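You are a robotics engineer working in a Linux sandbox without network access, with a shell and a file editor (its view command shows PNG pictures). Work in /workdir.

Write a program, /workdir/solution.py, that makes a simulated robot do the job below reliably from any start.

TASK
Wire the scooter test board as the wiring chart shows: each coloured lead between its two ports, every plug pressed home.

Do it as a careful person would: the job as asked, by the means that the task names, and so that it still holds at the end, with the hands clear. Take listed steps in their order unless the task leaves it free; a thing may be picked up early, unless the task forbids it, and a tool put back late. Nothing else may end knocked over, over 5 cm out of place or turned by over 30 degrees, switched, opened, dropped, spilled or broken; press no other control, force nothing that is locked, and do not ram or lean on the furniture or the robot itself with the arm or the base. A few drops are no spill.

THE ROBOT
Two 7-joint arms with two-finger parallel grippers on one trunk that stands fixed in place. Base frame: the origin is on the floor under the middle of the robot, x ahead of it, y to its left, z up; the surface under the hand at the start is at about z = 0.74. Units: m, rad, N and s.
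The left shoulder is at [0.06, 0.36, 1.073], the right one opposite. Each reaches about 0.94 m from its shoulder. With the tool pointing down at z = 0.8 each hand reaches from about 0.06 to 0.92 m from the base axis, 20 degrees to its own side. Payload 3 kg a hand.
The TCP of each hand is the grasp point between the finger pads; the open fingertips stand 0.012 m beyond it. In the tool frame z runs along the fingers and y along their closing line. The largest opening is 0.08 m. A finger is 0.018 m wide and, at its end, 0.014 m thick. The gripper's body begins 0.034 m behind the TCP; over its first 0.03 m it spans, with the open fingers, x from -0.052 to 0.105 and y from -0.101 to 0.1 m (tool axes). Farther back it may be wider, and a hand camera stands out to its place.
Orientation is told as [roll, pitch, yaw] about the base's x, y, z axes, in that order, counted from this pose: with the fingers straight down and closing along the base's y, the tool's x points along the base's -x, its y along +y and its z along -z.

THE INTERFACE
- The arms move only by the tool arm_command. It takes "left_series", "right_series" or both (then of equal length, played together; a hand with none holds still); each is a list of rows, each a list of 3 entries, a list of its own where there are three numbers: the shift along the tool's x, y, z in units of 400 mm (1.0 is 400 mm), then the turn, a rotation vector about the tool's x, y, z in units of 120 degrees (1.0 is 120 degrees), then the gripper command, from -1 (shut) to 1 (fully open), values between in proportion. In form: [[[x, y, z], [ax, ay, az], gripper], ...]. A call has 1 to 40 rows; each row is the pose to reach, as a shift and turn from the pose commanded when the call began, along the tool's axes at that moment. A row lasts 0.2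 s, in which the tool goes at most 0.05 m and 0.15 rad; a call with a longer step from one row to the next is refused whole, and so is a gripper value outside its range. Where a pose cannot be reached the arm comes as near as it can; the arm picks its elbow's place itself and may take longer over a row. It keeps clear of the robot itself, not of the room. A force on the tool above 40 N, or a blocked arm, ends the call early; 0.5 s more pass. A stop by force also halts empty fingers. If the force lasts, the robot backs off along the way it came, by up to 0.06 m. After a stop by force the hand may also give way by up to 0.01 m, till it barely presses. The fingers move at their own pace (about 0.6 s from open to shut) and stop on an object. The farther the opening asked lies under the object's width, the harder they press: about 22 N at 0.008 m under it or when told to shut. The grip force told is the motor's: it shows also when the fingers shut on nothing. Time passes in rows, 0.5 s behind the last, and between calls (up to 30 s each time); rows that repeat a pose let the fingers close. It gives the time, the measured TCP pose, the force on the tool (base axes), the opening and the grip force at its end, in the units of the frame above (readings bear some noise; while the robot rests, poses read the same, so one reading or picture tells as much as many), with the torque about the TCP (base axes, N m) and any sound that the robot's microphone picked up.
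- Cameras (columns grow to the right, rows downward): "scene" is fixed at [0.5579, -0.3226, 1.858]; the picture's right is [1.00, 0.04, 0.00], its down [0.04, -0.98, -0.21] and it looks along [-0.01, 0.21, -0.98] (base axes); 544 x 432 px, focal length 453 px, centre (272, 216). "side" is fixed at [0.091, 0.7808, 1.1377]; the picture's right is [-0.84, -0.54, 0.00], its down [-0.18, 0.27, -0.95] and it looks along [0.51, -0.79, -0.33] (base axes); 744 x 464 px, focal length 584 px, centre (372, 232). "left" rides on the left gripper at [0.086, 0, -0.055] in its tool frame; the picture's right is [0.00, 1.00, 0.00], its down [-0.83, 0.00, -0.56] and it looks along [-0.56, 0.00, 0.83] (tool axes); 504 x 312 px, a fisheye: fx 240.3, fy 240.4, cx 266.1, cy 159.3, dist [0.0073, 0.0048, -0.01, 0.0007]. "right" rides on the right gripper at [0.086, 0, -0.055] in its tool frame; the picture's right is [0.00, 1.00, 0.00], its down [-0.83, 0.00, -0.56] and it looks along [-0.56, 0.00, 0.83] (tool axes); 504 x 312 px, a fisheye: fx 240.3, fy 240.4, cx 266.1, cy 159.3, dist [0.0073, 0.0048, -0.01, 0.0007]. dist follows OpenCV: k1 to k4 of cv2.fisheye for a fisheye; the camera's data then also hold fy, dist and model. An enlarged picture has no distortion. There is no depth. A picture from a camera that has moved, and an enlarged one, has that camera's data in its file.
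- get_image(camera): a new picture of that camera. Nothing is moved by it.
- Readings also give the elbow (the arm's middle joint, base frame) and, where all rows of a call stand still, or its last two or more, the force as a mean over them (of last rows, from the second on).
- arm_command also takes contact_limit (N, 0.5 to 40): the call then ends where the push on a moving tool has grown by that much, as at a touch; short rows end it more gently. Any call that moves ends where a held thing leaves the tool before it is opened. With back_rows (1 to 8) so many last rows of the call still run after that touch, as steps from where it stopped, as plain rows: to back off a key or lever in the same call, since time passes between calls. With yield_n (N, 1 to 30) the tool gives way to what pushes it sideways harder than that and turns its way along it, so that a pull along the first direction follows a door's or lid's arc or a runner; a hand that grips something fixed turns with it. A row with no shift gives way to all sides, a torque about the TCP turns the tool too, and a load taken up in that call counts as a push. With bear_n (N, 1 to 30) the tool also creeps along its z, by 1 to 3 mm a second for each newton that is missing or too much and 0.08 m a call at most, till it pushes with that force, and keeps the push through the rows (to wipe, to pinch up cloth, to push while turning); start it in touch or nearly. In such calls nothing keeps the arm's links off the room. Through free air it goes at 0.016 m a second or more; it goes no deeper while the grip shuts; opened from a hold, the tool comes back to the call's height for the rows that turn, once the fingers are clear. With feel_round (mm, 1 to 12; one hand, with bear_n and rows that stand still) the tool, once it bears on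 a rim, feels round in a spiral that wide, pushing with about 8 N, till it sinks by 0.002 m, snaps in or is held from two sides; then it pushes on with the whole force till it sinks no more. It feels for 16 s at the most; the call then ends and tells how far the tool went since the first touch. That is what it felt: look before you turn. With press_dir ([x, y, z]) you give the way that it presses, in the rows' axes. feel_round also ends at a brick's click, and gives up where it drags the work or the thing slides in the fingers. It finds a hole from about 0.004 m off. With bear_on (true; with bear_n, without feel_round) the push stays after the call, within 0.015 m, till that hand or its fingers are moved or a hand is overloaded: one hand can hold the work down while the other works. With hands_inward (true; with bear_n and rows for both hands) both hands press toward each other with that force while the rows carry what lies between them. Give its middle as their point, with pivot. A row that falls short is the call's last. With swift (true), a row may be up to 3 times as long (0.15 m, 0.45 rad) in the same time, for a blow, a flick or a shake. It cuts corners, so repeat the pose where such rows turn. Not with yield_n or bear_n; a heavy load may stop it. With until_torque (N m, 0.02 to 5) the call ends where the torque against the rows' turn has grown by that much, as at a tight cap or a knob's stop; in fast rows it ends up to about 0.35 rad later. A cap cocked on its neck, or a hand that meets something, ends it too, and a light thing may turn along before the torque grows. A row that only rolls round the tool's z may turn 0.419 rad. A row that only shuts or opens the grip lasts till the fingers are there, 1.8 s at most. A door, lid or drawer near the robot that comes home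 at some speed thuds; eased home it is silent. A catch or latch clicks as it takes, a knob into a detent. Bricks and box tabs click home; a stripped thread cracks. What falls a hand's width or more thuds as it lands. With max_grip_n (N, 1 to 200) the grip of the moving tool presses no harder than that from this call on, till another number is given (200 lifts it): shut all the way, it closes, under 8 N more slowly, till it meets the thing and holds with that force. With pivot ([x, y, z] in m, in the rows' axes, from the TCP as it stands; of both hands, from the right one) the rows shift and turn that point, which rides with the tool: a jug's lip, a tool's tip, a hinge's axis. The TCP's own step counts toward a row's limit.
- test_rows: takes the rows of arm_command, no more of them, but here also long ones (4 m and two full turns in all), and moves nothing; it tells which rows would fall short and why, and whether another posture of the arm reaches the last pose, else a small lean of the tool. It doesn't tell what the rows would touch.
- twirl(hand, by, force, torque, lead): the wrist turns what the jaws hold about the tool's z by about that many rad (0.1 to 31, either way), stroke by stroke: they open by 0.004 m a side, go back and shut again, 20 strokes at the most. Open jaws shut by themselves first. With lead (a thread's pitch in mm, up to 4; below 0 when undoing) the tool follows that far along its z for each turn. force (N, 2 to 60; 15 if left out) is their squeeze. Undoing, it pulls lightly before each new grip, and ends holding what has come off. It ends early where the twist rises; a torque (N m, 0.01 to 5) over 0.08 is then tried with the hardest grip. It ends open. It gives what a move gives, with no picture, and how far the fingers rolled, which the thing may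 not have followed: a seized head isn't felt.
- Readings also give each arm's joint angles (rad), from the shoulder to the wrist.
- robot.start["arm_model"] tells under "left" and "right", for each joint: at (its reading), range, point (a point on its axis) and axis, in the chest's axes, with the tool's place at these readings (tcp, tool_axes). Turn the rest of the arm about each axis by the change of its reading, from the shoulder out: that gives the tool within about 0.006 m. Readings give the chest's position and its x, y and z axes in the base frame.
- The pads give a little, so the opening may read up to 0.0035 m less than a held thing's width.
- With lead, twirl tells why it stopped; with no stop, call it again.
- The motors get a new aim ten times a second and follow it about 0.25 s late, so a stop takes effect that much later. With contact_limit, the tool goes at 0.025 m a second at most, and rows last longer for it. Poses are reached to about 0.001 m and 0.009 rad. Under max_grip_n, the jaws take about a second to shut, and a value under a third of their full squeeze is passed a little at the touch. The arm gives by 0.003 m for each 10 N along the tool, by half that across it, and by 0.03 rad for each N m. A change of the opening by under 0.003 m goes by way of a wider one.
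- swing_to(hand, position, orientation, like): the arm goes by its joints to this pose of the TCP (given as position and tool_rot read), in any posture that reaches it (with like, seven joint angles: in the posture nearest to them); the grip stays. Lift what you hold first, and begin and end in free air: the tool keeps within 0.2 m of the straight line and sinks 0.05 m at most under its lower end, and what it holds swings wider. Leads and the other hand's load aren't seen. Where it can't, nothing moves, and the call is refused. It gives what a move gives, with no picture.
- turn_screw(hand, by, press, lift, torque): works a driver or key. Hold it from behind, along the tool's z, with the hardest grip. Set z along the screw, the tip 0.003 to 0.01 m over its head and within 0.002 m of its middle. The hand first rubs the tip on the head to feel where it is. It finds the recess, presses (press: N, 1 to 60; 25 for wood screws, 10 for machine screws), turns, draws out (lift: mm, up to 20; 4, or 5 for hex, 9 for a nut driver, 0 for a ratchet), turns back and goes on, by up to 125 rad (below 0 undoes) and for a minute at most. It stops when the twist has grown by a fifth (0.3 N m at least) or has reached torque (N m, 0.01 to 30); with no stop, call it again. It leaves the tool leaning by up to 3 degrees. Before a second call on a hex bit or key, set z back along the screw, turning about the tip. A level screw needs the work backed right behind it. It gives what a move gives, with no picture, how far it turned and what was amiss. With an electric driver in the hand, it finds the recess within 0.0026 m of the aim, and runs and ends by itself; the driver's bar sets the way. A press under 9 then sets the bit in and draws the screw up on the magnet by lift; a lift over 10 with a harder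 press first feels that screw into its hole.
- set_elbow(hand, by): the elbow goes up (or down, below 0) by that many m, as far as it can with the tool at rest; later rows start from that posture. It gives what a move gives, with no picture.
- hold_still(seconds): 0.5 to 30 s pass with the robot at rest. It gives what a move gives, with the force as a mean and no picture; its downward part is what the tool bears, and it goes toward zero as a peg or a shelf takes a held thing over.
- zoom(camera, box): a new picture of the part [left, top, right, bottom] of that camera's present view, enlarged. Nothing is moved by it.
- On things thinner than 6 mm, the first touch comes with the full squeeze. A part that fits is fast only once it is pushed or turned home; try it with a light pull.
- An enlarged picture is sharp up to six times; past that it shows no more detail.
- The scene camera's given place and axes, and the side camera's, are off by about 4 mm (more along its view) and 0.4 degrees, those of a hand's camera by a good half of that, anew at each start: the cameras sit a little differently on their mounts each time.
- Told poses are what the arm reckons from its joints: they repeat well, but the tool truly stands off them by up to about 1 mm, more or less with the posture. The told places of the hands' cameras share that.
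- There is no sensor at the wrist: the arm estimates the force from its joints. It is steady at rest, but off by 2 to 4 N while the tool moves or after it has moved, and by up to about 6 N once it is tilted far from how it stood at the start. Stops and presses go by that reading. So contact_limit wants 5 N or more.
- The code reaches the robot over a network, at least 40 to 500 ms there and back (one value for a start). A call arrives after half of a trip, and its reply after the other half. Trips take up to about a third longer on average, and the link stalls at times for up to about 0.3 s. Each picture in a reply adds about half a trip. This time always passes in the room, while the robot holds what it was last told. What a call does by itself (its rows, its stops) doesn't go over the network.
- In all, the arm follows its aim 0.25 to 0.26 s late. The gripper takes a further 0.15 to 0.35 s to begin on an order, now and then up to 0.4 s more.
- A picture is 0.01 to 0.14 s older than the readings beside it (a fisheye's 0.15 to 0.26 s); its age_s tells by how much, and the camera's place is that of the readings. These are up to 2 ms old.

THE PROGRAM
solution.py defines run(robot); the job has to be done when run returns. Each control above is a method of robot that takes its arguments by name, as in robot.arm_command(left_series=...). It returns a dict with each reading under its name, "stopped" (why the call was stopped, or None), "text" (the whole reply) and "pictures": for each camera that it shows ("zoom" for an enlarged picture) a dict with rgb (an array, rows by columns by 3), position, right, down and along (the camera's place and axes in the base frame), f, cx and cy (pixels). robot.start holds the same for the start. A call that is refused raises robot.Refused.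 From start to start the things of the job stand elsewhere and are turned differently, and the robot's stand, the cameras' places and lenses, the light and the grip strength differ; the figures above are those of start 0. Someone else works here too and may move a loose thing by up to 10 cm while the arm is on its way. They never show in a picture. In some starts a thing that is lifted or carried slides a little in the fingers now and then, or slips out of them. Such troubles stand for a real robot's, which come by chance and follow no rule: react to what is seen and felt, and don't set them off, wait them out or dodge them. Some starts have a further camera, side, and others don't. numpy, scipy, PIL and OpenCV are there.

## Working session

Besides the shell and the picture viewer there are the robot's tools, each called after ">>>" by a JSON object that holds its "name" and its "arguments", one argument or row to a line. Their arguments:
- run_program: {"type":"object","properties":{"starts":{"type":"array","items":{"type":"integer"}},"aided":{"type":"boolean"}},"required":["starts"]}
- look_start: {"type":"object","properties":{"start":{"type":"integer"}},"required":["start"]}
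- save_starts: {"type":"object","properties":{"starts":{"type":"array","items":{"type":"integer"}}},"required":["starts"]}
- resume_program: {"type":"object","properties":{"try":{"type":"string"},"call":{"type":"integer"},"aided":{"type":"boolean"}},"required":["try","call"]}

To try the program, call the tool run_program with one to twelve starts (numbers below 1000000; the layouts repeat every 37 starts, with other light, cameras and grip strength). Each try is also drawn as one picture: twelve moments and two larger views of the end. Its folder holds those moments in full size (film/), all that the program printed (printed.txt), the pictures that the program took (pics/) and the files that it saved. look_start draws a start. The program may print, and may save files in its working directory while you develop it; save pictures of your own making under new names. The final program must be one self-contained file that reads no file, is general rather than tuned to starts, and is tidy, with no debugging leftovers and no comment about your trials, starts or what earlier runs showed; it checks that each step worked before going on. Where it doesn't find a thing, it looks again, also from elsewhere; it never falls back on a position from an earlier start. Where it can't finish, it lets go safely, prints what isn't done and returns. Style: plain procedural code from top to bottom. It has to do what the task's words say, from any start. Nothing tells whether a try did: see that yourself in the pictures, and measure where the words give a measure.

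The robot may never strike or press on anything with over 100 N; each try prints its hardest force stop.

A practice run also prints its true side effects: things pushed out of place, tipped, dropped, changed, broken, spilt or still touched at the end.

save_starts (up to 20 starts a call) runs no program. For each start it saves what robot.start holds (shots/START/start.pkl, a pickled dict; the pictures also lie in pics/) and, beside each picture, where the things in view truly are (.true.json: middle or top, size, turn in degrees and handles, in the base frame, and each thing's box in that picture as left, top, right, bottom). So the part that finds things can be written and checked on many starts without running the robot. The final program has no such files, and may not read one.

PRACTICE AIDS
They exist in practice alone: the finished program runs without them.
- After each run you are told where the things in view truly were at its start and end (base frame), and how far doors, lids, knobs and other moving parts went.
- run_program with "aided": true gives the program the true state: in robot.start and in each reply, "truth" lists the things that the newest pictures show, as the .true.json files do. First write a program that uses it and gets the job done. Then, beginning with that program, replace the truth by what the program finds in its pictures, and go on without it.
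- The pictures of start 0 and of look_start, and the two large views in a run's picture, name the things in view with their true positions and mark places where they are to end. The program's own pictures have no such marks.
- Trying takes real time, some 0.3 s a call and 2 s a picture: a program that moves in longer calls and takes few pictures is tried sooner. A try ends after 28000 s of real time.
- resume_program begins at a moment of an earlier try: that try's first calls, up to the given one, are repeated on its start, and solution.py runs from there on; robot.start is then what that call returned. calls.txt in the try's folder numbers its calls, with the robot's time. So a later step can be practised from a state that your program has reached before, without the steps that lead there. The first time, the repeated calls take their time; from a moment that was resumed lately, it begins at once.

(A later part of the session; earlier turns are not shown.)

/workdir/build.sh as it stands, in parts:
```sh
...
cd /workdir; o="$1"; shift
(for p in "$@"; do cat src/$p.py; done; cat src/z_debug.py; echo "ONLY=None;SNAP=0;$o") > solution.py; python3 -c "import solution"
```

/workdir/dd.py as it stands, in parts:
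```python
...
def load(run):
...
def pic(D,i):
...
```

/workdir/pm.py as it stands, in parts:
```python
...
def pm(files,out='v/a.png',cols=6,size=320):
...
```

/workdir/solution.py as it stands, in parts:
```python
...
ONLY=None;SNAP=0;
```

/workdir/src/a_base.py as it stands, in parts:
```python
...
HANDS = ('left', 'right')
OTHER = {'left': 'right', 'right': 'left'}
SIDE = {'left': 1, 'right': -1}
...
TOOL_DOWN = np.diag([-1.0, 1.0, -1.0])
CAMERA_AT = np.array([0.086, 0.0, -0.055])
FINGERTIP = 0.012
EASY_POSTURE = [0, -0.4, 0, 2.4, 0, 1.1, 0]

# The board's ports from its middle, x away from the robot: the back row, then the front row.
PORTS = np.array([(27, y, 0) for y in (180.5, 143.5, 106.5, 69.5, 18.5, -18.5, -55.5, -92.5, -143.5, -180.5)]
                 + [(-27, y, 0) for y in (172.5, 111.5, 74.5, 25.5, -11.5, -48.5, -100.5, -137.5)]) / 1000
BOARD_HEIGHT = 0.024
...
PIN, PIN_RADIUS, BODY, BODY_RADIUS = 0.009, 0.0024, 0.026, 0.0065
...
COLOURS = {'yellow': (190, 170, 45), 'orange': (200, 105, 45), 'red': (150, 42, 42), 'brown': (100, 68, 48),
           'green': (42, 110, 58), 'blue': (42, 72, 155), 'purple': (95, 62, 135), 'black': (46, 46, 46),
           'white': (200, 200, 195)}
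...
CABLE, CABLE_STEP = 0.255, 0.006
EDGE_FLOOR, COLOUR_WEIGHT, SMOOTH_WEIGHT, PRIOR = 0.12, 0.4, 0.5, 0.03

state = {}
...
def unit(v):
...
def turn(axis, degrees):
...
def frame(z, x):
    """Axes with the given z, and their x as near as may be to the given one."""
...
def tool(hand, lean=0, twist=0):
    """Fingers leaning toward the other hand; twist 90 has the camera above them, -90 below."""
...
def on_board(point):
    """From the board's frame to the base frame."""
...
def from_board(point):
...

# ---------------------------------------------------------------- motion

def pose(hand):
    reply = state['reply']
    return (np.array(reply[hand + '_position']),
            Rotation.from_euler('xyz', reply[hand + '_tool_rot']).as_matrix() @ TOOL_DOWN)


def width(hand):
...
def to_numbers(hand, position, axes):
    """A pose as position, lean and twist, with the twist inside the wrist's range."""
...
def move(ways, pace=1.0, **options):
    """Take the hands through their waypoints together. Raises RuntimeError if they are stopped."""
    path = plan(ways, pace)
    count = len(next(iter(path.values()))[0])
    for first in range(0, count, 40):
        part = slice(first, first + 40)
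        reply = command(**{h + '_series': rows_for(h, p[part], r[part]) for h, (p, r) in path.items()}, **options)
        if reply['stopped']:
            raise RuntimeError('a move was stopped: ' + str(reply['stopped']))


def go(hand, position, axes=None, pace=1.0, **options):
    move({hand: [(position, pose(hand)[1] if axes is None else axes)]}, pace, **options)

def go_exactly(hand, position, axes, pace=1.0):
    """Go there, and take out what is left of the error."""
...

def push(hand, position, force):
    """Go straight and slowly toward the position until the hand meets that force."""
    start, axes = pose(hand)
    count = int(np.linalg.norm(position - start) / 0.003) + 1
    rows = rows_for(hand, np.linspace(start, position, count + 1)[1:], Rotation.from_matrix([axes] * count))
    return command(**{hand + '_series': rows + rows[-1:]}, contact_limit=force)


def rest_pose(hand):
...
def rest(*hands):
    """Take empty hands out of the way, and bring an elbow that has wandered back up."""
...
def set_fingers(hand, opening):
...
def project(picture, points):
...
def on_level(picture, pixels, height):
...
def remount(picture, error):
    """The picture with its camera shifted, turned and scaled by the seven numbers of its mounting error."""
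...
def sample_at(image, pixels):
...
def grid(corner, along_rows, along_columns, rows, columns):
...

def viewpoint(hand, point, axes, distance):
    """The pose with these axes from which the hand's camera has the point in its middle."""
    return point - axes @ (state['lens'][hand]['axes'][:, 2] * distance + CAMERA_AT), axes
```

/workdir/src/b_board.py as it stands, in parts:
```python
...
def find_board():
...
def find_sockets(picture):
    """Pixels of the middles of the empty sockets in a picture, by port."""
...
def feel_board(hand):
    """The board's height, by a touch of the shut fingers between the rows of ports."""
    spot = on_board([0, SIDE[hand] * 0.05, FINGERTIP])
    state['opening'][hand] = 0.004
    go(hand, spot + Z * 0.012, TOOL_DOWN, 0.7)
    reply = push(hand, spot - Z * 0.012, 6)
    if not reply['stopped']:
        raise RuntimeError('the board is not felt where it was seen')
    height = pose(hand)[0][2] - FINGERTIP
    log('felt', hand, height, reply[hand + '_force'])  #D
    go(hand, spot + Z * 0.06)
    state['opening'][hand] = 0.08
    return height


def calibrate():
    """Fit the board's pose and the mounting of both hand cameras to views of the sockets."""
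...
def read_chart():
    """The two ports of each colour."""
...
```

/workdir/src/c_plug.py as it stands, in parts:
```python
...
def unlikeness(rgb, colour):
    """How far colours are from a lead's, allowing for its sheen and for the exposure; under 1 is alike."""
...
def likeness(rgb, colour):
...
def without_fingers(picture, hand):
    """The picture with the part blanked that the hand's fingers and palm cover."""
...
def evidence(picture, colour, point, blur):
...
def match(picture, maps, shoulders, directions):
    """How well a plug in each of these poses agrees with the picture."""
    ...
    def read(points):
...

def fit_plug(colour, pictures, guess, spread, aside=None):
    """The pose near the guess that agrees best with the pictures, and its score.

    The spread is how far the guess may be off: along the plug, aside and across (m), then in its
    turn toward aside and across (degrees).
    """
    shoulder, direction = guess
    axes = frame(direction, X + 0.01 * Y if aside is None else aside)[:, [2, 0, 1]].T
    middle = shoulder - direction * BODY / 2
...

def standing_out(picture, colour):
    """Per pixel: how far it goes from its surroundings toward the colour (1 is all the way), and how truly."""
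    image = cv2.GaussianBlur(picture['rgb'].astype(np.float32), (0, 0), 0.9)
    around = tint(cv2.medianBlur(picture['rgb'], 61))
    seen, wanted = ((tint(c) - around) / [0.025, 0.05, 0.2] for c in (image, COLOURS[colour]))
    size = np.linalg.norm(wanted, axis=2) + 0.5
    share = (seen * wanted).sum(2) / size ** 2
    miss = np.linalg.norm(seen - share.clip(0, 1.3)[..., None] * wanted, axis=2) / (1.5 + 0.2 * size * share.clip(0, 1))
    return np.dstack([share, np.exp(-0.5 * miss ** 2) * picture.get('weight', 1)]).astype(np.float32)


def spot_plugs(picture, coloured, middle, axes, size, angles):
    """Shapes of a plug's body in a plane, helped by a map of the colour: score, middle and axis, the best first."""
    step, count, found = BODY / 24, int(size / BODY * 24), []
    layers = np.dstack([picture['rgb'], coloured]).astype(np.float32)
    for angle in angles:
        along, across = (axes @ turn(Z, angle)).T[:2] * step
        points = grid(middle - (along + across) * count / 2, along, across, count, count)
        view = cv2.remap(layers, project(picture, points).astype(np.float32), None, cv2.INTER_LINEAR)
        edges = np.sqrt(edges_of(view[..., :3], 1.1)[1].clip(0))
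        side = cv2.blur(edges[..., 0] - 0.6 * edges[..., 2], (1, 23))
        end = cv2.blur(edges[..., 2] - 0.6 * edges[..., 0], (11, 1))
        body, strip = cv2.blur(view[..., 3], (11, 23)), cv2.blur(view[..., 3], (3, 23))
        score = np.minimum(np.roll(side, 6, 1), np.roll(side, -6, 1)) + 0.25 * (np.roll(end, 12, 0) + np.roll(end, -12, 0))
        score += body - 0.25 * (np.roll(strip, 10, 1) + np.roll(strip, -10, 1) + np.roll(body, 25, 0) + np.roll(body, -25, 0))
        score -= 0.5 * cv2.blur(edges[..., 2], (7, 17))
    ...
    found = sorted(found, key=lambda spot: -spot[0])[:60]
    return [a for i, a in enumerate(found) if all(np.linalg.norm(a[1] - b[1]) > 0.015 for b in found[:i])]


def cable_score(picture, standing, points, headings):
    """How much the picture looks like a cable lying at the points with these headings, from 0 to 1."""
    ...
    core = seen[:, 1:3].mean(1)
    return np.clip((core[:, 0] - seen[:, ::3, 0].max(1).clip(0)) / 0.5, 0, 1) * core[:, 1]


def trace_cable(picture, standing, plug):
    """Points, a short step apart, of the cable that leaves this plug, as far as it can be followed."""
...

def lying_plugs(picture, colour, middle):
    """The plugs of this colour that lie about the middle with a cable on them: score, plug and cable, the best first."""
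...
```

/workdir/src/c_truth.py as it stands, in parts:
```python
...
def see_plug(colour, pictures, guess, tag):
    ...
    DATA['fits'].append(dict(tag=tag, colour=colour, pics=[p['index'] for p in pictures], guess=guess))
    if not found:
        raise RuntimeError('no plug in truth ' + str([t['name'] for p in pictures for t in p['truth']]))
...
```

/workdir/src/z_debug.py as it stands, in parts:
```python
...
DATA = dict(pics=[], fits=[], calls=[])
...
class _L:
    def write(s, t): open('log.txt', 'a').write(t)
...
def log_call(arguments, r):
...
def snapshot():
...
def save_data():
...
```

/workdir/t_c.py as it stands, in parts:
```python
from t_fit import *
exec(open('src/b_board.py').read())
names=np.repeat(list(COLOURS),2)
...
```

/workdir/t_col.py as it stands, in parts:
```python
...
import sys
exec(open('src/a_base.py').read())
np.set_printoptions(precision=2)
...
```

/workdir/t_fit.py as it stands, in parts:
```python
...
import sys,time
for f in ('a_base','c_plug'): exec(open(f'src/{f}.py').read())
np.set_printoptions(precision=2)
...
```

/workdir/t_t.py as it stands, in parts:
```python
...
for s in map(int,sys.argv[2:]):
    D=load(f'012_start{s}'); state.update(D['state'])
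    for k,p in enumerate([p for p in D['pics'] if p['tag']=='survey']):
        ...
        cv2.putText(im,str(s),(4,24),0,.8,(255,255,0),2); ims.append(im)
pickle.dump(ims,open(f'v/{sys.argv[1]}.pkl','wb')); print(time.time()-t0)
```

View /workdir/v/a.png

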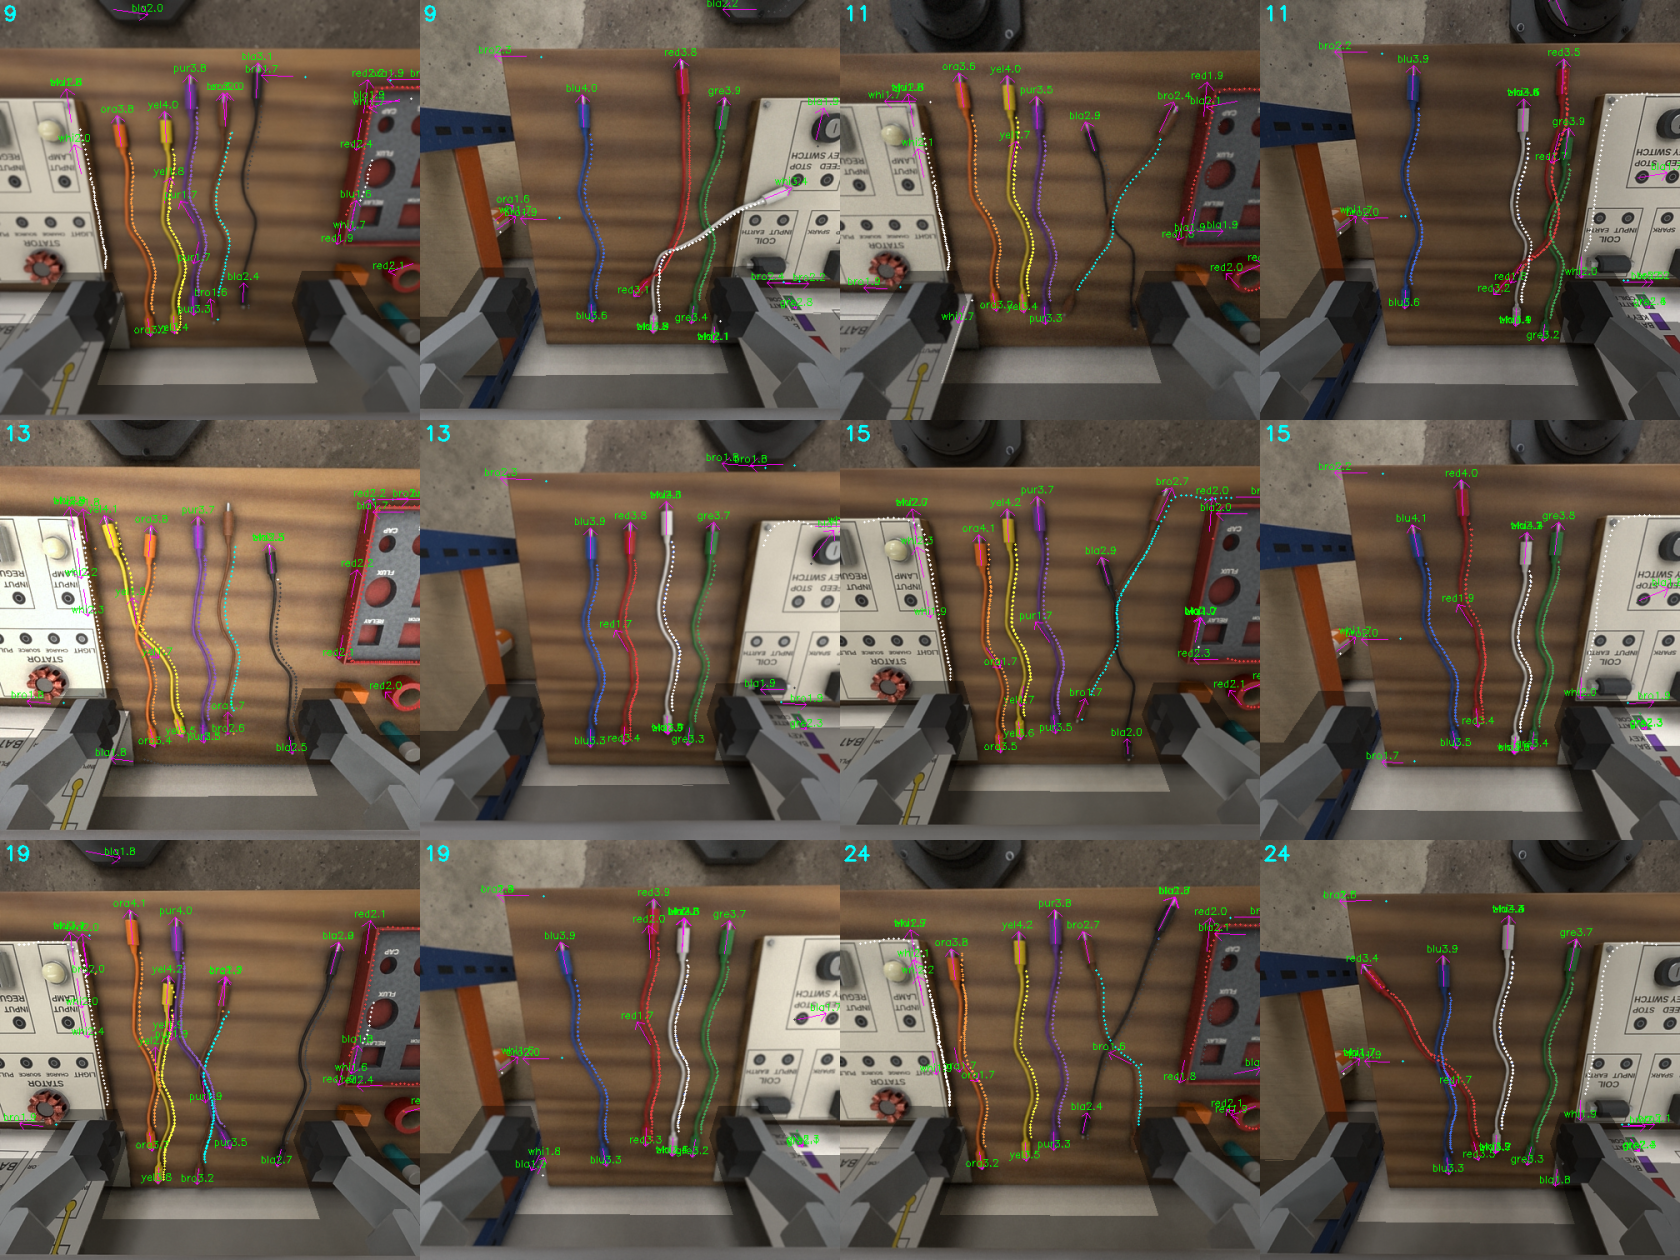

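```bash
cd /workdir
python3 - <<'E'
s=open('src/a_base.py').read()
s=s.replace('''def push(hand, position, force):
    """Go straight and slowly toward the position until the hand meets that force."""
    start, axes = pose(hand)
    count = int(np.linalg.norm(position - start) / 0.003) + 1
''','''def push(hand, position, force, speed):
    """Go straight toward the position until the hand meets that force."""
    start, axes = pose(hand)
    count = min(int(np.linalg.norm(position - start) / (0.2 * speed)) + 1, 39)
''')
s=s.replace('''            raise RuntimeError('a move was stopped: ' + str(reply['stopped']))
''','''            raise RuntimeError('a move was stopped: ' + str(reply['stopped']))
        for hand, kind in state['hold'].items():
            if kind and width(hand) < HOLD_WIDTHS[kind][0]:
                raise RuntimeError(f'the {hand} hand has lost its hold')
''')
s=s.replace("EDGE_FLOOR,","""HOLD_WIDTHS = {'along': (0.01, 0.0145), 'cross': (0.01, 0.0145), 'cable': (0.0012, 0.0055)}

# What stands about the board, in its frame: x from and to, y from and to, and top.
OBSTACLES = [(-0.122, 0.122, -0.202, 0.202, 0),         # the board
             (-0.108, -0.072, 0.158, 0.19, 0.021),      # its lamp
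             (-0.12, -0.068, -0.06, 0.123, 0.022),      # regulator and battery
             (-0.112, -0.068, -0.142, -0.098, 0.02),    # key switch
             (0.068, 0.122, -0.2, 0.16, 0.03),          # stator, CDI unit and coil
             (0.13, 1, -0.235, 0.21, 0.06), (0.155, 1, -0.235, 0.21, 0.3),      # the chart
             (0.265, 1, -1, 1, 1),                                              # the wall
             (-0.11, -0.03, -1, -0.5, 1), (-1, 1, -1, -0.53, 1),                # the rack
             (-0.16, 0.07, 0.525, 1, 0.012), (0.07, 1, 0.515, 1, 0.04)]         # trays and tools
# Points on a hand and its wrist, in the tool frame.
HAND_POINTS = np.array([(x, y, -0.034) for x in (-0.021, 0.021) for y in np.linspace(-0.1, 0.1, 15)]
                       + [(x, y, -0.055) for x in (-0.032, 0.032) for y in np.linspace(-0.1, 0.1, 9)]
                       + [(x, y, z) for x, z in ((-0.052, -0.043), (0.091, -0.047), (0.105, -0.067)) for y in (-0.025, 0, 0.025)]
                       + [(0.06 * np.cos(a), 0.06 * np.sin(a), -0.11) for a in np.arange(8) * np.pi / 4])
EDGE_FLOOR,""")
s=s.replace('''# ---------------------------------------------------------------- motion
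''','''def ground(points):
    """The height of whatever stands under the points."""
    x, y, _ = np.moveaxis(from_board(points), -1, 0)
    plugs = [(px - 0.011, px + 0.011, py - 0.011, py + 0.011, 0.04) for px, py, _ in PORTS[list(state['seated'])]]
    tops = [np.where((x0 < x) & (x < x1) & (y0 < y) & (y < y1), top, -BOARD_HEIGHT) for x0, x1, y0, y1, top in OBSTACLES + plugs]
    return state['board'][2] + np.max(tops, 0)


# ---------------------------------------------------------------- motion
''')
open('src/a_base.py','w').write(s)
s=open('src/b_board.py').read()
s=s.replace("go(hand, spot + Z * 0.012, TOOL_DOWN, 0.7)\n    reply = push(hand, spot - Z * 0.012, 6)","go(hand, spot + Z * 0.012, TOOL_DOWN, 0.7)\n    reply = push(hand, spot - Z * 0.012, 6, 0.006)")
open('src/b_board.py','w').write(s)

s=open('src/c_plug.py').read()
old=s[s.index("def fit_plug("):s.index("def standing_out(")]
new='''def fit_plug(colour, pictures, guess, aside, shifts, turns, depth=0.0):
    """The pose near the guess that agrees best with the pictures, and its score.

    The guess may be off by the shifts (along the plug, aside and across), by the turns (toward aside
    and across) and by the depth (along the first picture's line of sight).
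    """
    shoulder, direction = guess
    middle = shoulder - direction * BODY / 2
    ways = np.vstack([frame(direction, aside).T[[2, 0, 1]], unit(middle - pictures[0]['position'])])
    spread = np.r_[shifts, depth + 1e-6, np.radians(turns)]
    random = np.random.default_rng(0)

    def poses(errors):
        directions = unit(direction + errors[:, 4:] @ ways[1:3])
        return middle + errors[:, :4] @ ways + directions * BODY / 2, directions

    def scatter(*shape):
        return random.normal(size=shape + (6,)) * random.uniform(0.2, 1.4, shape + (1,))

    errors = scatter(6000, 1) * spread
    for blur, keep, count in ((0.0009, 50, 60), (0.0006, 20, 80), (0.0004, 8, 120), (0.0003, 3, 200), (0.00025, 1, 200)):
        maps = [evidence(p, colour, middle, blur) for p in pictures]
        for _ in range(2):
            flat = errors.reshape(-1, 6)
            scores = np.mean([match(p, m, *poses(flat)) for p, m in zip(pictures, maps)], 0)
            scores -= PRIOR * np.log1p(((2 * flat / spread) ** 2).sum(1))
            leaders = scores.reshape(errors.shape[:2]).argmax(1) + np.arange(len(errors)) * errors.shape[1]
            leaders = leaders[np.argsort(-scores[leaders])[:keep]]
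            jumps = scatter(len(leaders), count) * np.minimum(spread, np.array([1.5, 1.5, 1.5, 3, 90, 90]) * blur)
            jumps[:, 0] = 0
            errors = flat[leaders, None] + jumps
    shoulders, directions = poses(flat[leaders])
    log_fit(colour, pictures, guess, (aside, shifts, turns, depth), (shoulders[0], directions[0]), scores[leaders[0]], maps)  #D
    return (shoulders[0], directions[0]), scores[leaders[0]]


def has_colour(picture, colour, middle):
    """Whether a plug's body about this middle has that colour rather than another lead's."""
    patch = grid(middle - (picture['axes'][:, 0] + picture['axes'][:, 1]) * 0.004, *picture['axes'].T[:2] * 0.001, 9, 9)
    rgb = np.median(sample_at(picture['rgb'], project(picture, patch)), (0, 1))
    return unlikeness(rgb, colour) < min(3, min(unlikeness(rgb, name) for name in COLOURS) + 0.5)


'''
s=s.replace(old,new)
s=s.replace('''    """Per pixel: how far it goes from its surroundings toward the colour (1 is all the way), and how truly."""''','''    """Per pixel, how it departs from its surroundings toward the colour: how clearly, how truly and how fully."""''')
s=s.replace('''    return np.dstack([share, np.exp(-0.5 * miss ** 2) * picture.get('weight', 1)]).astype(np.float32)''','''    truly = np.exp(-0.5 * miss ** 2) * picture.get('weight', 1)
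    return np.dstack([share * size / np.maximum(2.5, 0.17 * size), truly, truly * (share / 0.8).clip(0, 1)]).astype(np.float32)''')
s=s.replace("np.clip((core[:, 0] - seen[:, ::3, 0].max(1).clip(0)) / 0.5, 0, 1)","np.clip(core[:, 0] - seen[:, ::3, 0].max(1).clip(0), 0, 1)")
s=s.replace("def spot_plugs(picture, coloured,","def spot_plugs(picture, colour, coloured,")
s=s.replace("    return [a for i, a in enumerate(found) if all(np.linalg.norm(a[1] - b[1]) > 0.015 for b in found[:i])]","    return [a for i, a in enumerate(found)\n            if all(np.linalg.norm(a[1] - b[1]) > 0.015 for b in found[:i]) and has_colour(picture, colour, a[1])]")
s=s.replace("[:60]","[:100]")
s=s[:s.index("def lying_plugs(")].rstrip()+"\n"
open('src/c_plug.py','w').write(s)

s=open('src/z_debug.py').read()
s+='''def log_fit(colour, pictures, guess, spread, plug, score, maps):
    tag = state.get('fit')
    if 'index' not in pictures[0] or 'nolog' in state: return
    each = [float(match(p, m, plug[0][None], plug[1][None])[0]) for p, m in zip(pictures, maps)]
    middle = plug[0] - plug[1] * 0.013
    true = [np.array(t['centre']) for p in pictures[-1:] for t in p['truth'] if t['name'] == colour + ' plug']
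    true = min(true, key=lambda c: np.linalg.norm(c - middle)) if true else None
    DATA['fits'].append(dict(tag=tag, colour=colour, pics=[p['index'] for p in pictures], weights=[None if 'weight' not in p else cv2.resize(np.float32(p['weight']), (126, 126)).astype(np.float16) for p in pictures], guess=guess, spread=spread, plug=plug, score=score, each=each, true=true))
    log('fit', tag, colour, '%.2f' % score, np.round(each, 2), 'moved', np.round((plug[0] - guess[0]) * 1000, 1), '%.0f deg' % np.degrees(np.arccos(min(1, plug[1] @ guess[1]))), '' if true is None else 'err %.1f' % (1000 * np.linalg.norm(middle - true)))
'''
open('src/z_debug.py','w').write(s)
E
cat > src/d_pick.py <<'E'


# ---------------------------------------------------------------- taking a lead off the table

# Where to look for a lead: the hand, the place in the board's frame and the hand's pitch.
AREAS = [('left', (0.02, 0.35, -BOARD_HEIGHT), 15), ('right', (0.02, -0.35, -BOARD_HEIGHT), 15),
         ('left', (-0.03, 0.1, 0), 15), ('right', (-0.03, -0.1, 0), 15),
         ('left', (0.09, 0.38, -BOARD_HEIGHT), 5), ('right', (0.09, -0.34, -BOARD_HEIGHT), 5)]


def survey(area):
    hand, place, pitch = area
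    state['opening'][hand] = 0.08
    move({hand: [viewpoint(hand, on_board(place), turn(Y, pitch) @ TOOL_DOWN, 0.32)], OTHER[hand]: [rest_pose(OTHER[hand])]})
    state['tag'] = 'survey'  #D
    picture = state['surveys'][area] = without_fingers(look_at(hand, on_board(place), 0.42), hand)
    return picture


def spot_lying(area, colour, standing):
    """Likely plugs of this colour in the latest picture of an area, leaving out those off the table."""
    picture = state['surveys'][area]
    spots = spot_plugs(picture, colour, standing[..., 2], on_board(area[1]) + Z * BODY_RADIUS, np.eye(3), 0.48, range(0, 180, 10))
    return [spot for spot in spots if np.all(np.abs(from_board(spot[1])[:2] - [0.045, 0.03]) < [0.225, 0.525])]


def onto_ground(picture, points, height):
    """Points moved along their lines of sight to that height over the board or, beside it, over the table."""
    pixels = project(picture, points)
    high, low = (on_level(picture, pixels, state['board'][2] - drop + height) for drop in (0, BOARD_HEIGHT))
    return np.where(np.all(np.abs(from_board(high)[..., :2]) < [0.122, 0.202], -1, keepdims=True), high, low)


def find_lead(colour):
    """Area after area in which the lead shows: the hand, its picture and map, and the plugs with their cables."""
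    def promise(area):
        if area not in state['surveys']:
            return 0
        spots = spot_lying(area, colour, standing_out(state['surveys'][area], colour))
        return spots[0][0] if spots else 0

    first = max(AREAS[:2], key=promise)
    for area in [first] + [a for a in AREAS if a != first]:
        hand, picture, ends = area[0], survey(area), []
        standing = standing_out(picture, colour)
        for value, point, axis in spot_lying(area, colour, standing)[:4]:
            point = onto_ground(picture, point, BODY_RADIUS)
            close = look_at(hand, point, 0.09)
            state['fit'] = 'spot'  #D
            plug, score = max((fit_plug(colour, [close], (point + way * BODY / 2, way), np.cross(Z, way), (0.003, 0.0015, 0.0002), (6, 4))
                               for way in (axis, -axis)), key=lambda fit: fit[1])
            cable, length = trace_cable(picture, standing, plug)
            log('spot', colour, '%.2f %.2f %.1f' % (value, score, length), len(cable), from_board(plug[0]))  #D
            if score + min(length, 12) / 40 > LYING_SCORE and length > 2 and has_colour(close, colour, plug[0] - plug[1] * BODY / 2):
                ends.append((plug, close, onto_ground(picture, cable, 0.002)))
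            if len(ends) == 2:
                break
        if ends:
            yield hand, picture, standing, ends


def cross_grasp(plug, approach, depth, angle):
    """The pose that holds a plug's front end across the fingers, its pin toward the camera."""
    shoulder, direction = plug
    axes = frame(approach - direction * (approach @ direction), direction) @ turn(Y, -angle)
    return shoulder - axes[:, 2] * depth, axes


def finger_points(opening):
    outline = [(opening / 2 + y, z) for y, z in ((0, FINGERTIP), (0.0145, FINGERTIP), (0.016, -0.005), (0.023, -0.014), (0.036, -0.03))]
    return np.array([(x, side * y, z) for x in (-0.009, 0.009) for side in (-1, 1) for y, z in outline])


def lying_grasp(plug, angle):
    """A cross grasp from above, with the fingertips just clear of what the plug lies on."""
    position, axes = cross_grasp(plug, -Z, 0.008, angle)
    lowest = (position + finger_points(0) @ axes.T)[:, 2].min()
    return position + Z * max(0, min(ground(plug[0]), state['board'][2]) + 0.0015 - lowest), axes


def grasp_cost(hand, clutter, position, axes, opening, core):
    """How bad a grasp is: endless where the hand would hit something, high where the fingers meet other leads."""
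    points = position + np.vstack([HAND_POINTS, finger_points(opening)]) @ axes.T
    reach = np.linalg.norm((position - SHOULDER[hand])[:2])
    if np.any(points[:, 2] < ground(points)) or not 0.26 < reach < 0.78:
        return np.inf
    swept = [(x, side * y, 0.009) for x in np.linspace(-0.011, 0.011, 8) for side in (-1, 1)
             for y in np.linspace(core, opening / 2 + 0.016, 12)]
    twist = abs(to_numbers(hand, position, axes)[5])
    tries = sum(np.linalg.norm(position - tried) < 0.025 for tried in state['tried'])
    return 12 * clutter(position + np.array(swept) @ axes.T) + 0.2 * twist + 2.5 * tries + 20 * max(0, reach - 0.72)


def choose_grasp(hand, picture, standing, ends):
    """The best way to take the lead: by a plug, or else by the cable near one end."""
    image = cv2.GaussianBlur(np.sqrt(picture['rgb'].astype(np.float32)), (0, 0), 1.2)
    busy = (cv2.morphologyEx(image, cv2.MORPH_GRADIENT, np.ones((3, 3))).max(2) > 0.75).astype(np.float32)

    def clutter(points):
        return sample_at(busy, project(picture, points)[None]).mean()

    options = []
    for plug, close, cable in ends:
        for angle in (10, 3):
            position, axes = lying_grasp(plug, angle)
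            options.append((grasp_cost(hand, clutter, position, axes, 0.022, 0.0105) + 0.04 * (10 - angle),
                            dict(position=position, axes=axes, opening=0.022, plug=plug, close=close, angle=angle)))
        for i in range(3, len(cable) - 3):
            onward = unit((cable[i + 2] - cable[i - 2]) * [1, 1, 0])
            behind = (i + 1) * CABLE_STEP
            heading = np.arctan2(onward[1], onward[0])
            clearly = cable_score(picture, standing, cable[i - 2:i + 3], np.full(5, heading)).mean()
            cost = (1.5 + 25 * max(0, min(behind, CABLE - behind) - 0.06) + 3 * (1 - clearly)
                    + 2 * (np.ptp(cable[max(0, i - 12):i + 12, 2]) > 0.01))
            for way, skew in itertools.product((1, -1), (0, -20, 20, -40, 40)):
                position, axes = cable[i] + Z * (FINGERTIP - 0.0015), frame(-Z, turn(Z, skew) @ onward * way)
                opening = 0.014 + 0.0005 * abs(skew)
                options.append((cost + (skew / 30) ** 2 + grasp_cost(hand, clutter, position, axes, opening, 0.006 + 0.0003 * abs(skew)),
                                dict(position=position, axes=axes, opening=opening, heading=heading,
                                     hang=(max(behind, CABLE - behind) + 0.03, -90 * way * np.sign(CABLE / 2 - behind)))))
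    return min(options, key=lambda option: option[0])


def pick_up(colour):
    for hand, picture, standing, ends in find_lead(colour):
        cost, grasp = choose_grasp(hand, picture, standing, ends)
        if cost < np.inf:
            break
    else:
        raise RuntimeError('the lead is not to be seen where it can be taken')
    position, axes = grasp['position'], grasp['axes']
    log('grasp', colour, hand, '%.2f' % cost, from_board(position), grasp.get('angle'), grasp.get('hang'), grasp['opening'])  #D
    state['tried'].append(position)
    state['opening'][hand] = grasp['opening']
    x, y, z = from_board(position)
    y, raised = np.clip(y, -0.35, 0.4), z > 0
    move({hand: [(on_board([min(x, 0.1), y, z + 0.16]), axes), (position + Z * (0.1 if raised else 0.06), axes)]})
    close = look_at(hand, position - Z * 0.008, 0.1)
    if 'plug' in grasp:
        state['fit'] = 'table'  #D
        plug, score = fit_plug(colour, [grasp['close'], close], grasp['plug'], np.cross(Z, grasp['plug'][1]),
                               (0.0015, 0.0015, 0.001), (3, 15 if raised else 6), 0.025 if raised else 0.006)
        if score < LYING_SCORE - 0.15:
            raise RuntimeError('the plug is no longer where it was seen')
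        position, axes = lying_grasp(plug, grasp['angle'])
    else:
        onward = np.array([np.cos(grasp['heading']), np.sin(grasp['heading']), 0])
        shifts = np.arange(-0.012, 0.0121, 0.0005)[:, None] * np.cross(Z, onward)
        points = position - Z * (FINGERTIP - 0.0015) + shifts[:, None] + np.linspace(-0.006, 0.006, 7)[:, None] * onward
        close = shrunk(close, 0.35)
        scores = cable_score(close, standing_out(close, colour), points.reshape(-1, 3), np.full(points.size // 3, grasp['heading']))
        scores = np.convolve(scores.reshape(-1, 7).mean(1), np.ones(5) / 5, 'same') - 12 * np.linalg.norm(shifts, axis=1)
        log('cable', colour, '%.2f' % scores.max(), shifts[scores.argmax()])  #D
        if scores.max() < 0.25:
            raise RuntimeError('the cable is no longer where it was seen')
        position = position + shifts[scores.argmax()]
    go(hand, position + Z * 0.03, axes, 0.6)
    go(hand, position + Z * 0.016, axes, 0.4)
    reply = push(hand, position - Z * (0 if 'plug' in grasp else 0.004), 7, 0.008)
    short = pose(hand)[0][2] - position[2]
    log('down', '%.4f' % short, reply[hand + '_force'])  #D
    if short > 0.0025:
        raise RuntimeError('the fingers met something on the way down')
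    if reply['stopped']:
        go(hand, pose(hand)[0] + Z * 0.0005, axes)
    if 'plug' in grasp:
        close_on(hand, 'cross', plug)
    else:
        close_on(hand, 'cable')
        state['hang'][hand] = grasp['hang']
    move({hand: [(position + Z * 0.06, axes), (on_board([np.clip(x, -0.06, 0.08), y, 0.17]), axes),
                 (on_board([0.01, y, 0.35]), axes)]}, 0.7)
E
cat > src/e_flow.py <<'E'


# ---------------------------------------------------------------- passing plugs from hand to hand

def held_plug(hand, at=None):
    """Where the plug in this hand is, by its last measured place in the fingers."""
    position, axes = at or pose(hand)
    shoulder, direction = state['in_hand'][hand]
    return position + axes @ shoulder, axes @ direction


def note_plug(hand, plug):
    position, axes = pose(hand)
    state['in_hand'][hand] = ((plug[0] - position) @ axes * [1, 0, 1], unit(plug[1] @ axes * [1, 0, 1]))
    log('in hand', hand, state['in_hand'][hand][0][::2] * 1000, '%.1f deg' % np.degrees(np.arctan2(*state['in_hand'][hand][1][::2])), width(hand))  #D


def close_on(hand, kind, plug=None):
    """Shut the fingers, and check that what is between them is as thick as it should be."""
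    for _ in range(2):
        set_fingers(hand, 0)
        if not state['reply']['stopped']:
            break
    low, high = HOLD_WIDTHS[kind]
    if not low < width(hand) < high:
        raise RuntimeError(f'the {hand} hand closed to {width(hand):.4f} m, which is not a {kind} hold')
    state['hold'][hand] = kind
    state['hang'][hand] = (0.25 if kind == 'along' else 0.305, 90)
    if plug:
        note_plug(hand, plug)


def let_go(hand, opening):
    state['hold'][hand] = None
    set_fingers(hand, opening)


def draw_back(hand, distance):
    position, axes = pose(hand)
    go(hand, position - axes[:, 2] * distance)


def give_up_grip(hand, reason):
    """From now on this hand only holds the lead up; its plug has to be taken anew."""
    state['hold'][hand] = 'cable'
    raise RuntimeError(reason)


def work_spot(y, height):
    return np.array([np.clip(state['board'][0] - 0.03, 0.51, 0.6), state['board'][1] / 2 + y, state['board'][2] + height])


def present_pose(hand, point):
    return point, tool(hand, 48, -90)


def along_grasp(giver, plug, back):
    """The pose that has a presented plug along the fingers, with the TCP that far behind its shoulder."""
    shoulder, direction = plug
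    return shoulder - direction * back, frame(direction, -pose(giver)[1][:, 2])


def hand_over(colour, giver, place):
    """The other hand takes the giver's plug from behind, along its fingers."""
    taker = OTHER[giver]
    state['opening'][taker] = 0.04
    shoulder, direction = held_plug(giver, present_pose(giver, place))
    middle = shoulder - direction * 0.012
    move({giver: [present_pose(giver, place)], taker: [viewpoint(taker, middle, tool(taker, 55, 0), 0.22)]})
    pictures = [look_at(taker, middle, 0.08)]
    position, axes = along_grasp(giver, held_plug(giver), 0.07)
    move({taker: [(position + axes @ [0.025, 0, -0.04], axes), (position, axes)]})
    pictures += [look_at(hand, middle, 0.07) for hand in (taker, giver)]
    state['fit'] = 'cross'  #D
    for wide in (1, 3):
        plug, score = fit_plug(colour, pictures, held_plug(giver), pose(giver)[1][:, 1], (0.003 * wide, 0.001, 0.003 * wide), (1, 8 * wide))
        if score > HELD_SCORE:
            break
    note_plug(giver, plug)
    shoulder, direction = state['in_hand'][giver]
    back = max(0.023, (shoulder[0] + 0.009) / direction[0] + 0.016)
    if score < HELD_SCORE - 0.15 or back > 0.032 or not -0.7 < direction[2] < 0.1:
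        give_up_grip(giver, 'the plug does not sit well across the fingers')
    plug = plug[0], held_plug(giver)[1]
    go_exactly(taker, *along_grasp(giver, plug, back), 0.5)
    close_on(taker, 'along', plug)
    let_go(giver, 0.03)
    draw_back(giver, 0.09)


def still_picture(hand, point, size):
    """A picture of the place, once nothing swings in it any more."""
    picture = look_at(hand, point, size)
    for wait in (0.5, 1.8, 2.3, 2.8, 3.3, 3.8, 4.3):
        state['robot'].hold_still(seconds=wait)
        log_call({}, state['reply'])  #D
        earlier, picture = picture, look_at(hand, point, size)
        change = cv2.GaussianBlur(picture['rgb'].astype(np.float32) - earlier['rgb'], (0, 0), 2)
        moved = np.mean(np.abs(change - np.median(change, (0, 1))).max(2) > 14)
        log('moved', '%.4f' % moved)  #D
        if moved < 0.001:
            break
    return picture


def catch(colour, holder):
    """Let the lead hang from one hand, and take the hanging plug across the fingers of the other."""
    catcher, side = OTHER[holder], SIDE[holder]
    length, twist = state['hang'][holder]
    middle = work_spot(side * 0.06, 0.24)
    state['opening'][catcher] = 0.05
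    move({holder: [(middle + [0, -side * 0.05, length], tool(holder, 55, twist))],
          catcher: [viewpoint(catcher, middle, tool(catcher, 50, -90), 0.28)]}, 0.7)
    state['tag'] = 'hang'  #D
    picture = still_picture(catcher, middle, 0.24)
    fits = []
    coloured = likeness(cv2.blur(picture['rgb'], (3, 3)), colour) * 0.6
    for value, point, axis in spot_plugs(picture, colour, coloured, middle, frame(Y, -Z), 0.24, range(-30, 31, 10))[:3]:
        close = look_at(catcher, point, 0.08)
        state['fit'] = 'hang'  #D
        fits.append(fit_plug(colour, [close], (point + axis * BODY / 2, axis), X, (0.003, 0.002, 0.0002), (6, 8), 0.025) + (close,))
        log('hang spot', '%.2f' % value, fits[-1][0][0] - middle)  #D
        if fits[-1][1] > HANGING_SCORE + 0.3:
            break
    plug, score, close = max(fits, key=lambda fit: fit[1], default=(None, 0, None))
    if score < HANGING_SCORE:
        raise RuntimeError('no plug is seen hanging')
    position, axes = cross_grasp(plug, Y * side, 0.004, 14)
    go(catcher, position - axes[:, 2] * 0.07, axes)
    pictures = [close, look_at(catcher, plug[0] - plug[1] * 0.013, 0.1)]
    state['fit'] = 'hang2'  #D
    plug, score = fit_plug(colour, pictures, plug, X, (0.002, 0.002, 0.001), (3, 8), 0.012)
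    if score < HANGING_SCORE or plug[1][2] > -0.8:
        raise RuntimeError('the plug does not hang freely')
    go_exactly(catcher, *cross_grasp(plug, Y * side, 0.004, 14), 0.6)
    close_on(catcher, 'cross', plug)
    if state['hold'][holder] == 'cross':
        state['hold'][holder] = 'cable'


def set_free(hand):
    """Let go of the lead, which hangs from the other hand or stands in its port."""
    keeper = OTHER[hand]
    if state['hold'][keeper] and not any(c == state['colour'] for c in state['seated'].values()):
        middle = work_spot(0, 0.38)
        move({keeper: [(middle, tool(keeper, 60, -90 if state['hold'][keeper] == 'cross' else 90))],
              hand: [(middle + [0, SIDE[hand] * 0.16, 0.04], pose(hand)[1])]}, 0.7)
    let_go(hand, 0.05)
    draw_back(hand, 0.06)


# ---------------------------------------------------------------- plugging in

def insert(colour, hand, port):
    """Press the plug that is held along the fingers home in the port."""
    helper, side = OTHER[hand], SIDE[hand]
    socket = on_board(PORTS[port])
    above = (socket + Z * 0.1, TOOL_DOWN)
    aside = present_pose(helper, socket + [0, -side * 0.16, 0.145])
    if pose(hand)[0][2] < socket[2] + 0.12:
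        move({hand: [above], helper: [aside]}, 0.6)
    elif state['hold'][helper]:
        middle = (pose(helper)[0] + aside[0]) / 2 + Z * 0.02
        move({hand: [(middle + [0, side * 0.15, 0.12], tool(hand, 25, 40)), above],
              helper: [(middle, tool(helper, 65, -90)), aside]}, 0.8)
    else:
        move({hand: [(pose(hand)[0] + Z * 0.01, pose(hand)[1]), above], helper: [(aside[0] + Z * 0.04, aside[1]), aside]}, 0.8)
    guess = held_plug(hand)
    own, other = (look_at(h, guess[0] - guess[1] * 0.008, 0.07) for h in (hand, helper))
    other = without_fingers(other, hand)
    state['fit'] = 'along'  #D
    for wide in (1, 3):
        plug, score = fit_plug(colour, [own, dict(other, weight=2 * other['weight'])], guess, Y,
                               (0.003 * wide, 0.0007, 0.002 * wide), (1, 5 * wide))
        if score > HELD_SCORE:
            break
    note_plug(hand, plug)
    shoulder, direction = state['in_hand'][hand]
    lean = np.degrees(np.arcsin(direction[0]))
    if abs(lean) > 16 or shoulder[2] < FINGERTIP + 0.003 or state['misses'] >= 3:
        state['misses'] = 0
        give_up_grip(hand, 'the plug does not sit well along the fingers')
    axes = TOOL_DOWN @ turn(Y, np.clip(lean, -3, 3) - lean)
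    state['tag'] = 'socket'  #D
    picture = look_at(hand, socket, 0.07)
    pixel = find_sockets(picture).get(port)
    log('socket', port, None if pixel is None else (on_level(picture, pixel, socket[2]) - socket)[:2] * 1000)  #D
    if pixel is not None:
        socket = socket + np.clip(on_level(picture, pixel, socket[2]) - socket, -0.002, 0.002) / 2
    home = socket - axes @ shoulder
    if state['misses']:
        start = home + turn(Z, 180 * state['misses']) @ X * 0.014 + Z * (PIN + 0.002)
        move({hand: [(start + Z * 0.03, axes), (start, axes)]}, 0.3)
    go_exactly(hand, home + Z * (PIN + (0.002 if state['misses'] else 0.006)), axes, 0.5)
    reply = push(hand, home - Z * 0.009, 25, 0.015)
    log('insert', port, (pose(hand)[0] - home) * 1000, reply[hand + '_force'], reply.get('heard'))  #D
    if 'snap' not in str(reply.get('heard')):
        state['misses'] += 1
        go(hand, home + Z * 0.03, axes, 0.4)
        raise RuntimeError('the plug did not snap home')
    state['misses'] = 0
    state['seated'][port] = colour
    let_go(hand, 0.022)
    move({hand: [(home + Z * 0.05, axes), (home + [-0.01, side * 0.05, 0.15], TOOL_DOWN)]})


def unplug(hand, port):
    """Take a seated plug along the fingers and draw it out."""
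    socket = on_board(PORTS[port])
    state['opening'][hand] = 0.021
    move({hand: [(socket + Z * 0.22, TOOL_DOWN)], OTHER[hand]: [rest_pose(OTHER[hand])]})
    go(hand, socket + Z * 0.06, TOOL_DOWN, 0.6)
    if push(hand, socket + Z * 0.025, 10, 0.02)['stopped']:
        raise RuntimeError('the fingers met something on the way down')
    colour = state['seated'].pop(port)
    log('unplug', colour, port)  #D
    close_on(hand, 'along', (socket, -Z))
    go(hand, socket + Z * 0.05, TOOL_DOWN, 0.2)
    go(hand, socket + Z * 0.3, TOOL_DOWN, 0.5)


def regroup():
    """After a mishap: note what the hands still hold, and draw the empty ones back."""
    for hand in HANDS:
        if state['hold'][hand] and width(hand) < HOLD_WIDTHS[state['hold'][hand]][0]:
            state['hold'][hand] = 'cable' if width(hand) > HOLD_WIDTHS['cable'][0] else None
    for hand in HANDS:
        if not state['hold'][hand]:
            set_fingers(hand, max(width(hand), 0.02))
            draw_back(hand, 0.08)
            x, y, z = from_board(pose(hand)[0])
            if abs(y) > 0.2 and z < 0.2:
                go(hand, on_board([min(x, 0.08), np.clip(y, -0.35, 0.4), 0.2]))


def reach_to(hand, ports):
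    """How far out the hand has to go for these ports; the other one needs room beside it."""
    if hand == 'left' and PORTS[ports, 1].min() < -0.03:
        return np.inf
    return np.linalg.norm((on_board(PORTS[ports]) - SHOULDER[hand])[:, :2], axis=1).max()


def next_step(colour, ports):
    """Take the lead one step further, from whatever the hands now hold."""
    along, cross, cable = (next((h for h in HANDS if state['hold'][h] == kind), None) for kind in ('along', 'cross', 'cable'))
    free = [port for port in ports if port not in state['seated']]
    log('step', colour, dict(state['hold']), free)  #D
    if cable and (state['hold'][OTHER[cable]] or len(free) == 1):
        set_free(cable)
    elif along and (cross or len(free) == 1):
        insert(colour, along, max(free, key=lambda port: PORTS[port, 1] * SIDE[along]))
    elif along or cable:
        catch(colour, along or cable)
    elif cross and len(free) == 1:
        hand_over(colour, cross, pose(cross)[0])
    elif cross and reach_to(OTHER[cross], ports) <= max(0.76, reach_to(cross, ports)):
        hand_over(colour, cross, work_spot(0, 0.38))
    elif cross:
        catch(colour, cross)
    elif len(free) == 1:
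        unplug(min(HANDS, key=lambda hand: reach_to(hand, ports)), next(port for port in ports if port not in free))
    else:
        pick_up(colour)


def wire(colour, ports):
    state.update(colour=colour, tried=[], misses=0)
    mishaps = 0
    while any(port not in state['seated'] for port in ports) and mishaps < 6:
        try:
            next_step(colour, ports)
        except RuntimeError as error:
            log('MISHAP', colour, error)  #D
            snapshot()  #D
            mishaps += 1
            regroup()
    for hand in HANDS:
        if state['hold'][hand]:
            let_go(hand, 0.04)
    move({hand: [(pose(hand)[0] + Z * 0.08, pose(hand)[1])] for hand in HANDS})
    rest(*HANDS)


def inspect():
    for hand in HANDS:
        for twist, pitch, y in ((0, -12, 0.1), (0, 15, 0.1), (-40, -5, 0.1)):
            aim = on_board([0, SIDE[hand] * y, 0.01])
            go(hand, *viewpoint(hand, aim, tool(hand, 0, twist) @ turn(Y, pitch), 0.33))
            state['tag'] = 'inspect'
            look_at(hand, aim, 0.24)
        rest(hand)


def run(robot):
    start = robot.start
    state.update(robot=robot, reply=start, seated={}, in_hand={}, hang={}, lens={}, surveys={}, popped=False,
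                 hold={h: None for h in HANDS}, opening={h: 0.08 for h in HANDS},
                 mount={h: np.zeros(7) for h in HANDS}, balance={h: np.ones(3) for h in HANDS})
    for hand in HANDS:
        lens = remount(start['pictures'][hand], np.zeros(7))
        state['lens'][hand] = dict(lens, axes=pose(hand)[1].T @ lens['axes'])
    try:
        find_board()
        calibrate()
        wiring = read_chart()
        for area in AREAS[:2]:
            survey(area)
        for colour in ONLY or sorted(wiring, key=lambda c: (-PORTS[wiring[c], 0].sum(), np.ptp(PORTS[wiring[c], 1]))):
            wire(colour, wiring[colour])
            snapshot()  #D
        inspect()
        print('seated', len(state['seated']))
    finally:
        snapshot()  #D
        state['surveys'] = 0  #D
        save_data()  #D
E
python3 - <<'E'
s=open('/workdir/src/a_base.py').read()
s=s.replace("FINGERTIP = 0.012\n","FINGERTIP = 0.012\nSHOULDER = {hand: np.array([0.06, SIDE[hand] * 0.36, 1.073]) for hand in HANDS}\n")
s=s.replace("EDGE_FLOOR,","LYING_SCORE, HANGING_SCORE, HELD_SCORE = 0.85, 0.55, 0.5\nEDGE_FLOOR,")
s=s.replace("def viewpoint(",'''def shrunk(picture, scale):
    return dict(picture, rgb=cv2.resize(picture['rgb'], None, fx=scale, fy=scale, interpolation=cv2.INTER_AREA),
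                **{key: picture[key] * scale for key in ('f', 'cx', 'cy')})


def viewpoint(''')
open('/workdir/src/a_base.py','w').write(s)
E
cat > t_p.py <<'E'
from t_fit import *
for f in ('b_board','d_pick','e_flow'): exec(open(f'src/{f}.py').read())
def log(*a): pass
def log_fit(*a): pass
ims=[]
def survey(area):
    p=pic(D,[p['index'] for p in D['pics'] if p['tag']=='survey'][0 if area[0]=='left' else 2]); h=p['hand']; P,A=p['poses'][h]
    state['reply']={h+'_position':P,h+'_tool_rot':Rotation.from_matrix(A@TOOL_DOWN).as_euler('xyz'),h+'_width':p['widths'][h]}
    state['surveys'][area]=state['last']=without_fingers(p,h); return state['last']
def look_at(*a): return state['last']
LYING_SCORE=.8
for s in map(int,sys.argv[2:]):
    D=load(f'012_start{s}'); state.update(D['state'],surveys={},tried=[]); I={}
    for a in AREAS[:2]: I[a[0]]=survey(a)['rgb'][...,::-1].copy()
    AREAS=AREAS[:2]
    for c in COLOURS:
        t=time.time()
        for hand,p,st,ends in find_lead(c):
            cost,g=choose_grasp(hand,p,st,ends); pts=project(p,g['position']+finger_points(g['opening'])[[0,1,11,10,5,6,16,15]]@g['axes'].T).astype(np.int32)
            cv2.polylines(I[hand],[pts[:4],pts[4:]],True,(0,255,0) if 'plug' in g else (255,255,0),1); cv2.putText(I[hand],f'{c[:3]}{cost:.1f}',tuple(pts.mean(0).astype(int)-[20,22]),0,.45,(255,255,255),1); break
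        else: print(s,c,'not found')
    for h in HANDS: cv2.putText(I[h],str(s),(4,54),0,.8,(255,255,0),2); ims.append(I[h][30:430,50:450])
pickle.dump(ims,open(f'v/{sys.argv[1]}.pkl','wb')); print(time.time()-t)
E
export OMP_NUM_THREADS=1; python3 t_p.py a 9 11 20 & python3 t_p.py b 13 19 24; wait; python3 -c "
import pickle; from pm import pm
pm(pickle.load(open('v/a.pkl','rb'))+pickle.load(open('v/b.pkl','rb')),cols=4,size=400)"
```

```text
Traceback (most recent call last):
  File "/workdir/t_p.py", line 18, in <module>
    for hand,p,st,ends in find_lead(c):
                          ~~~~~~~~~^^^
  File "<string>", line 50, in find_lead
  File "<string>", line 50, in <genexpr>
  File "<string>", line 137, in fit_plug
NameError: name 'log_fit' is not defined
Traceback (most recent call last):
  File "/workdir/t_p.py", line 18, in <module>
    for hand,p,st,ends in find_lead(c):
                          ~~~~~~~~~^^^
  File "<string>", line 50, in find_lead
  File "<string>", line 50, in <genexpr>
  File "<string>", line 137, in fit_plug
NameError: name 'log_fit' is not defined
```

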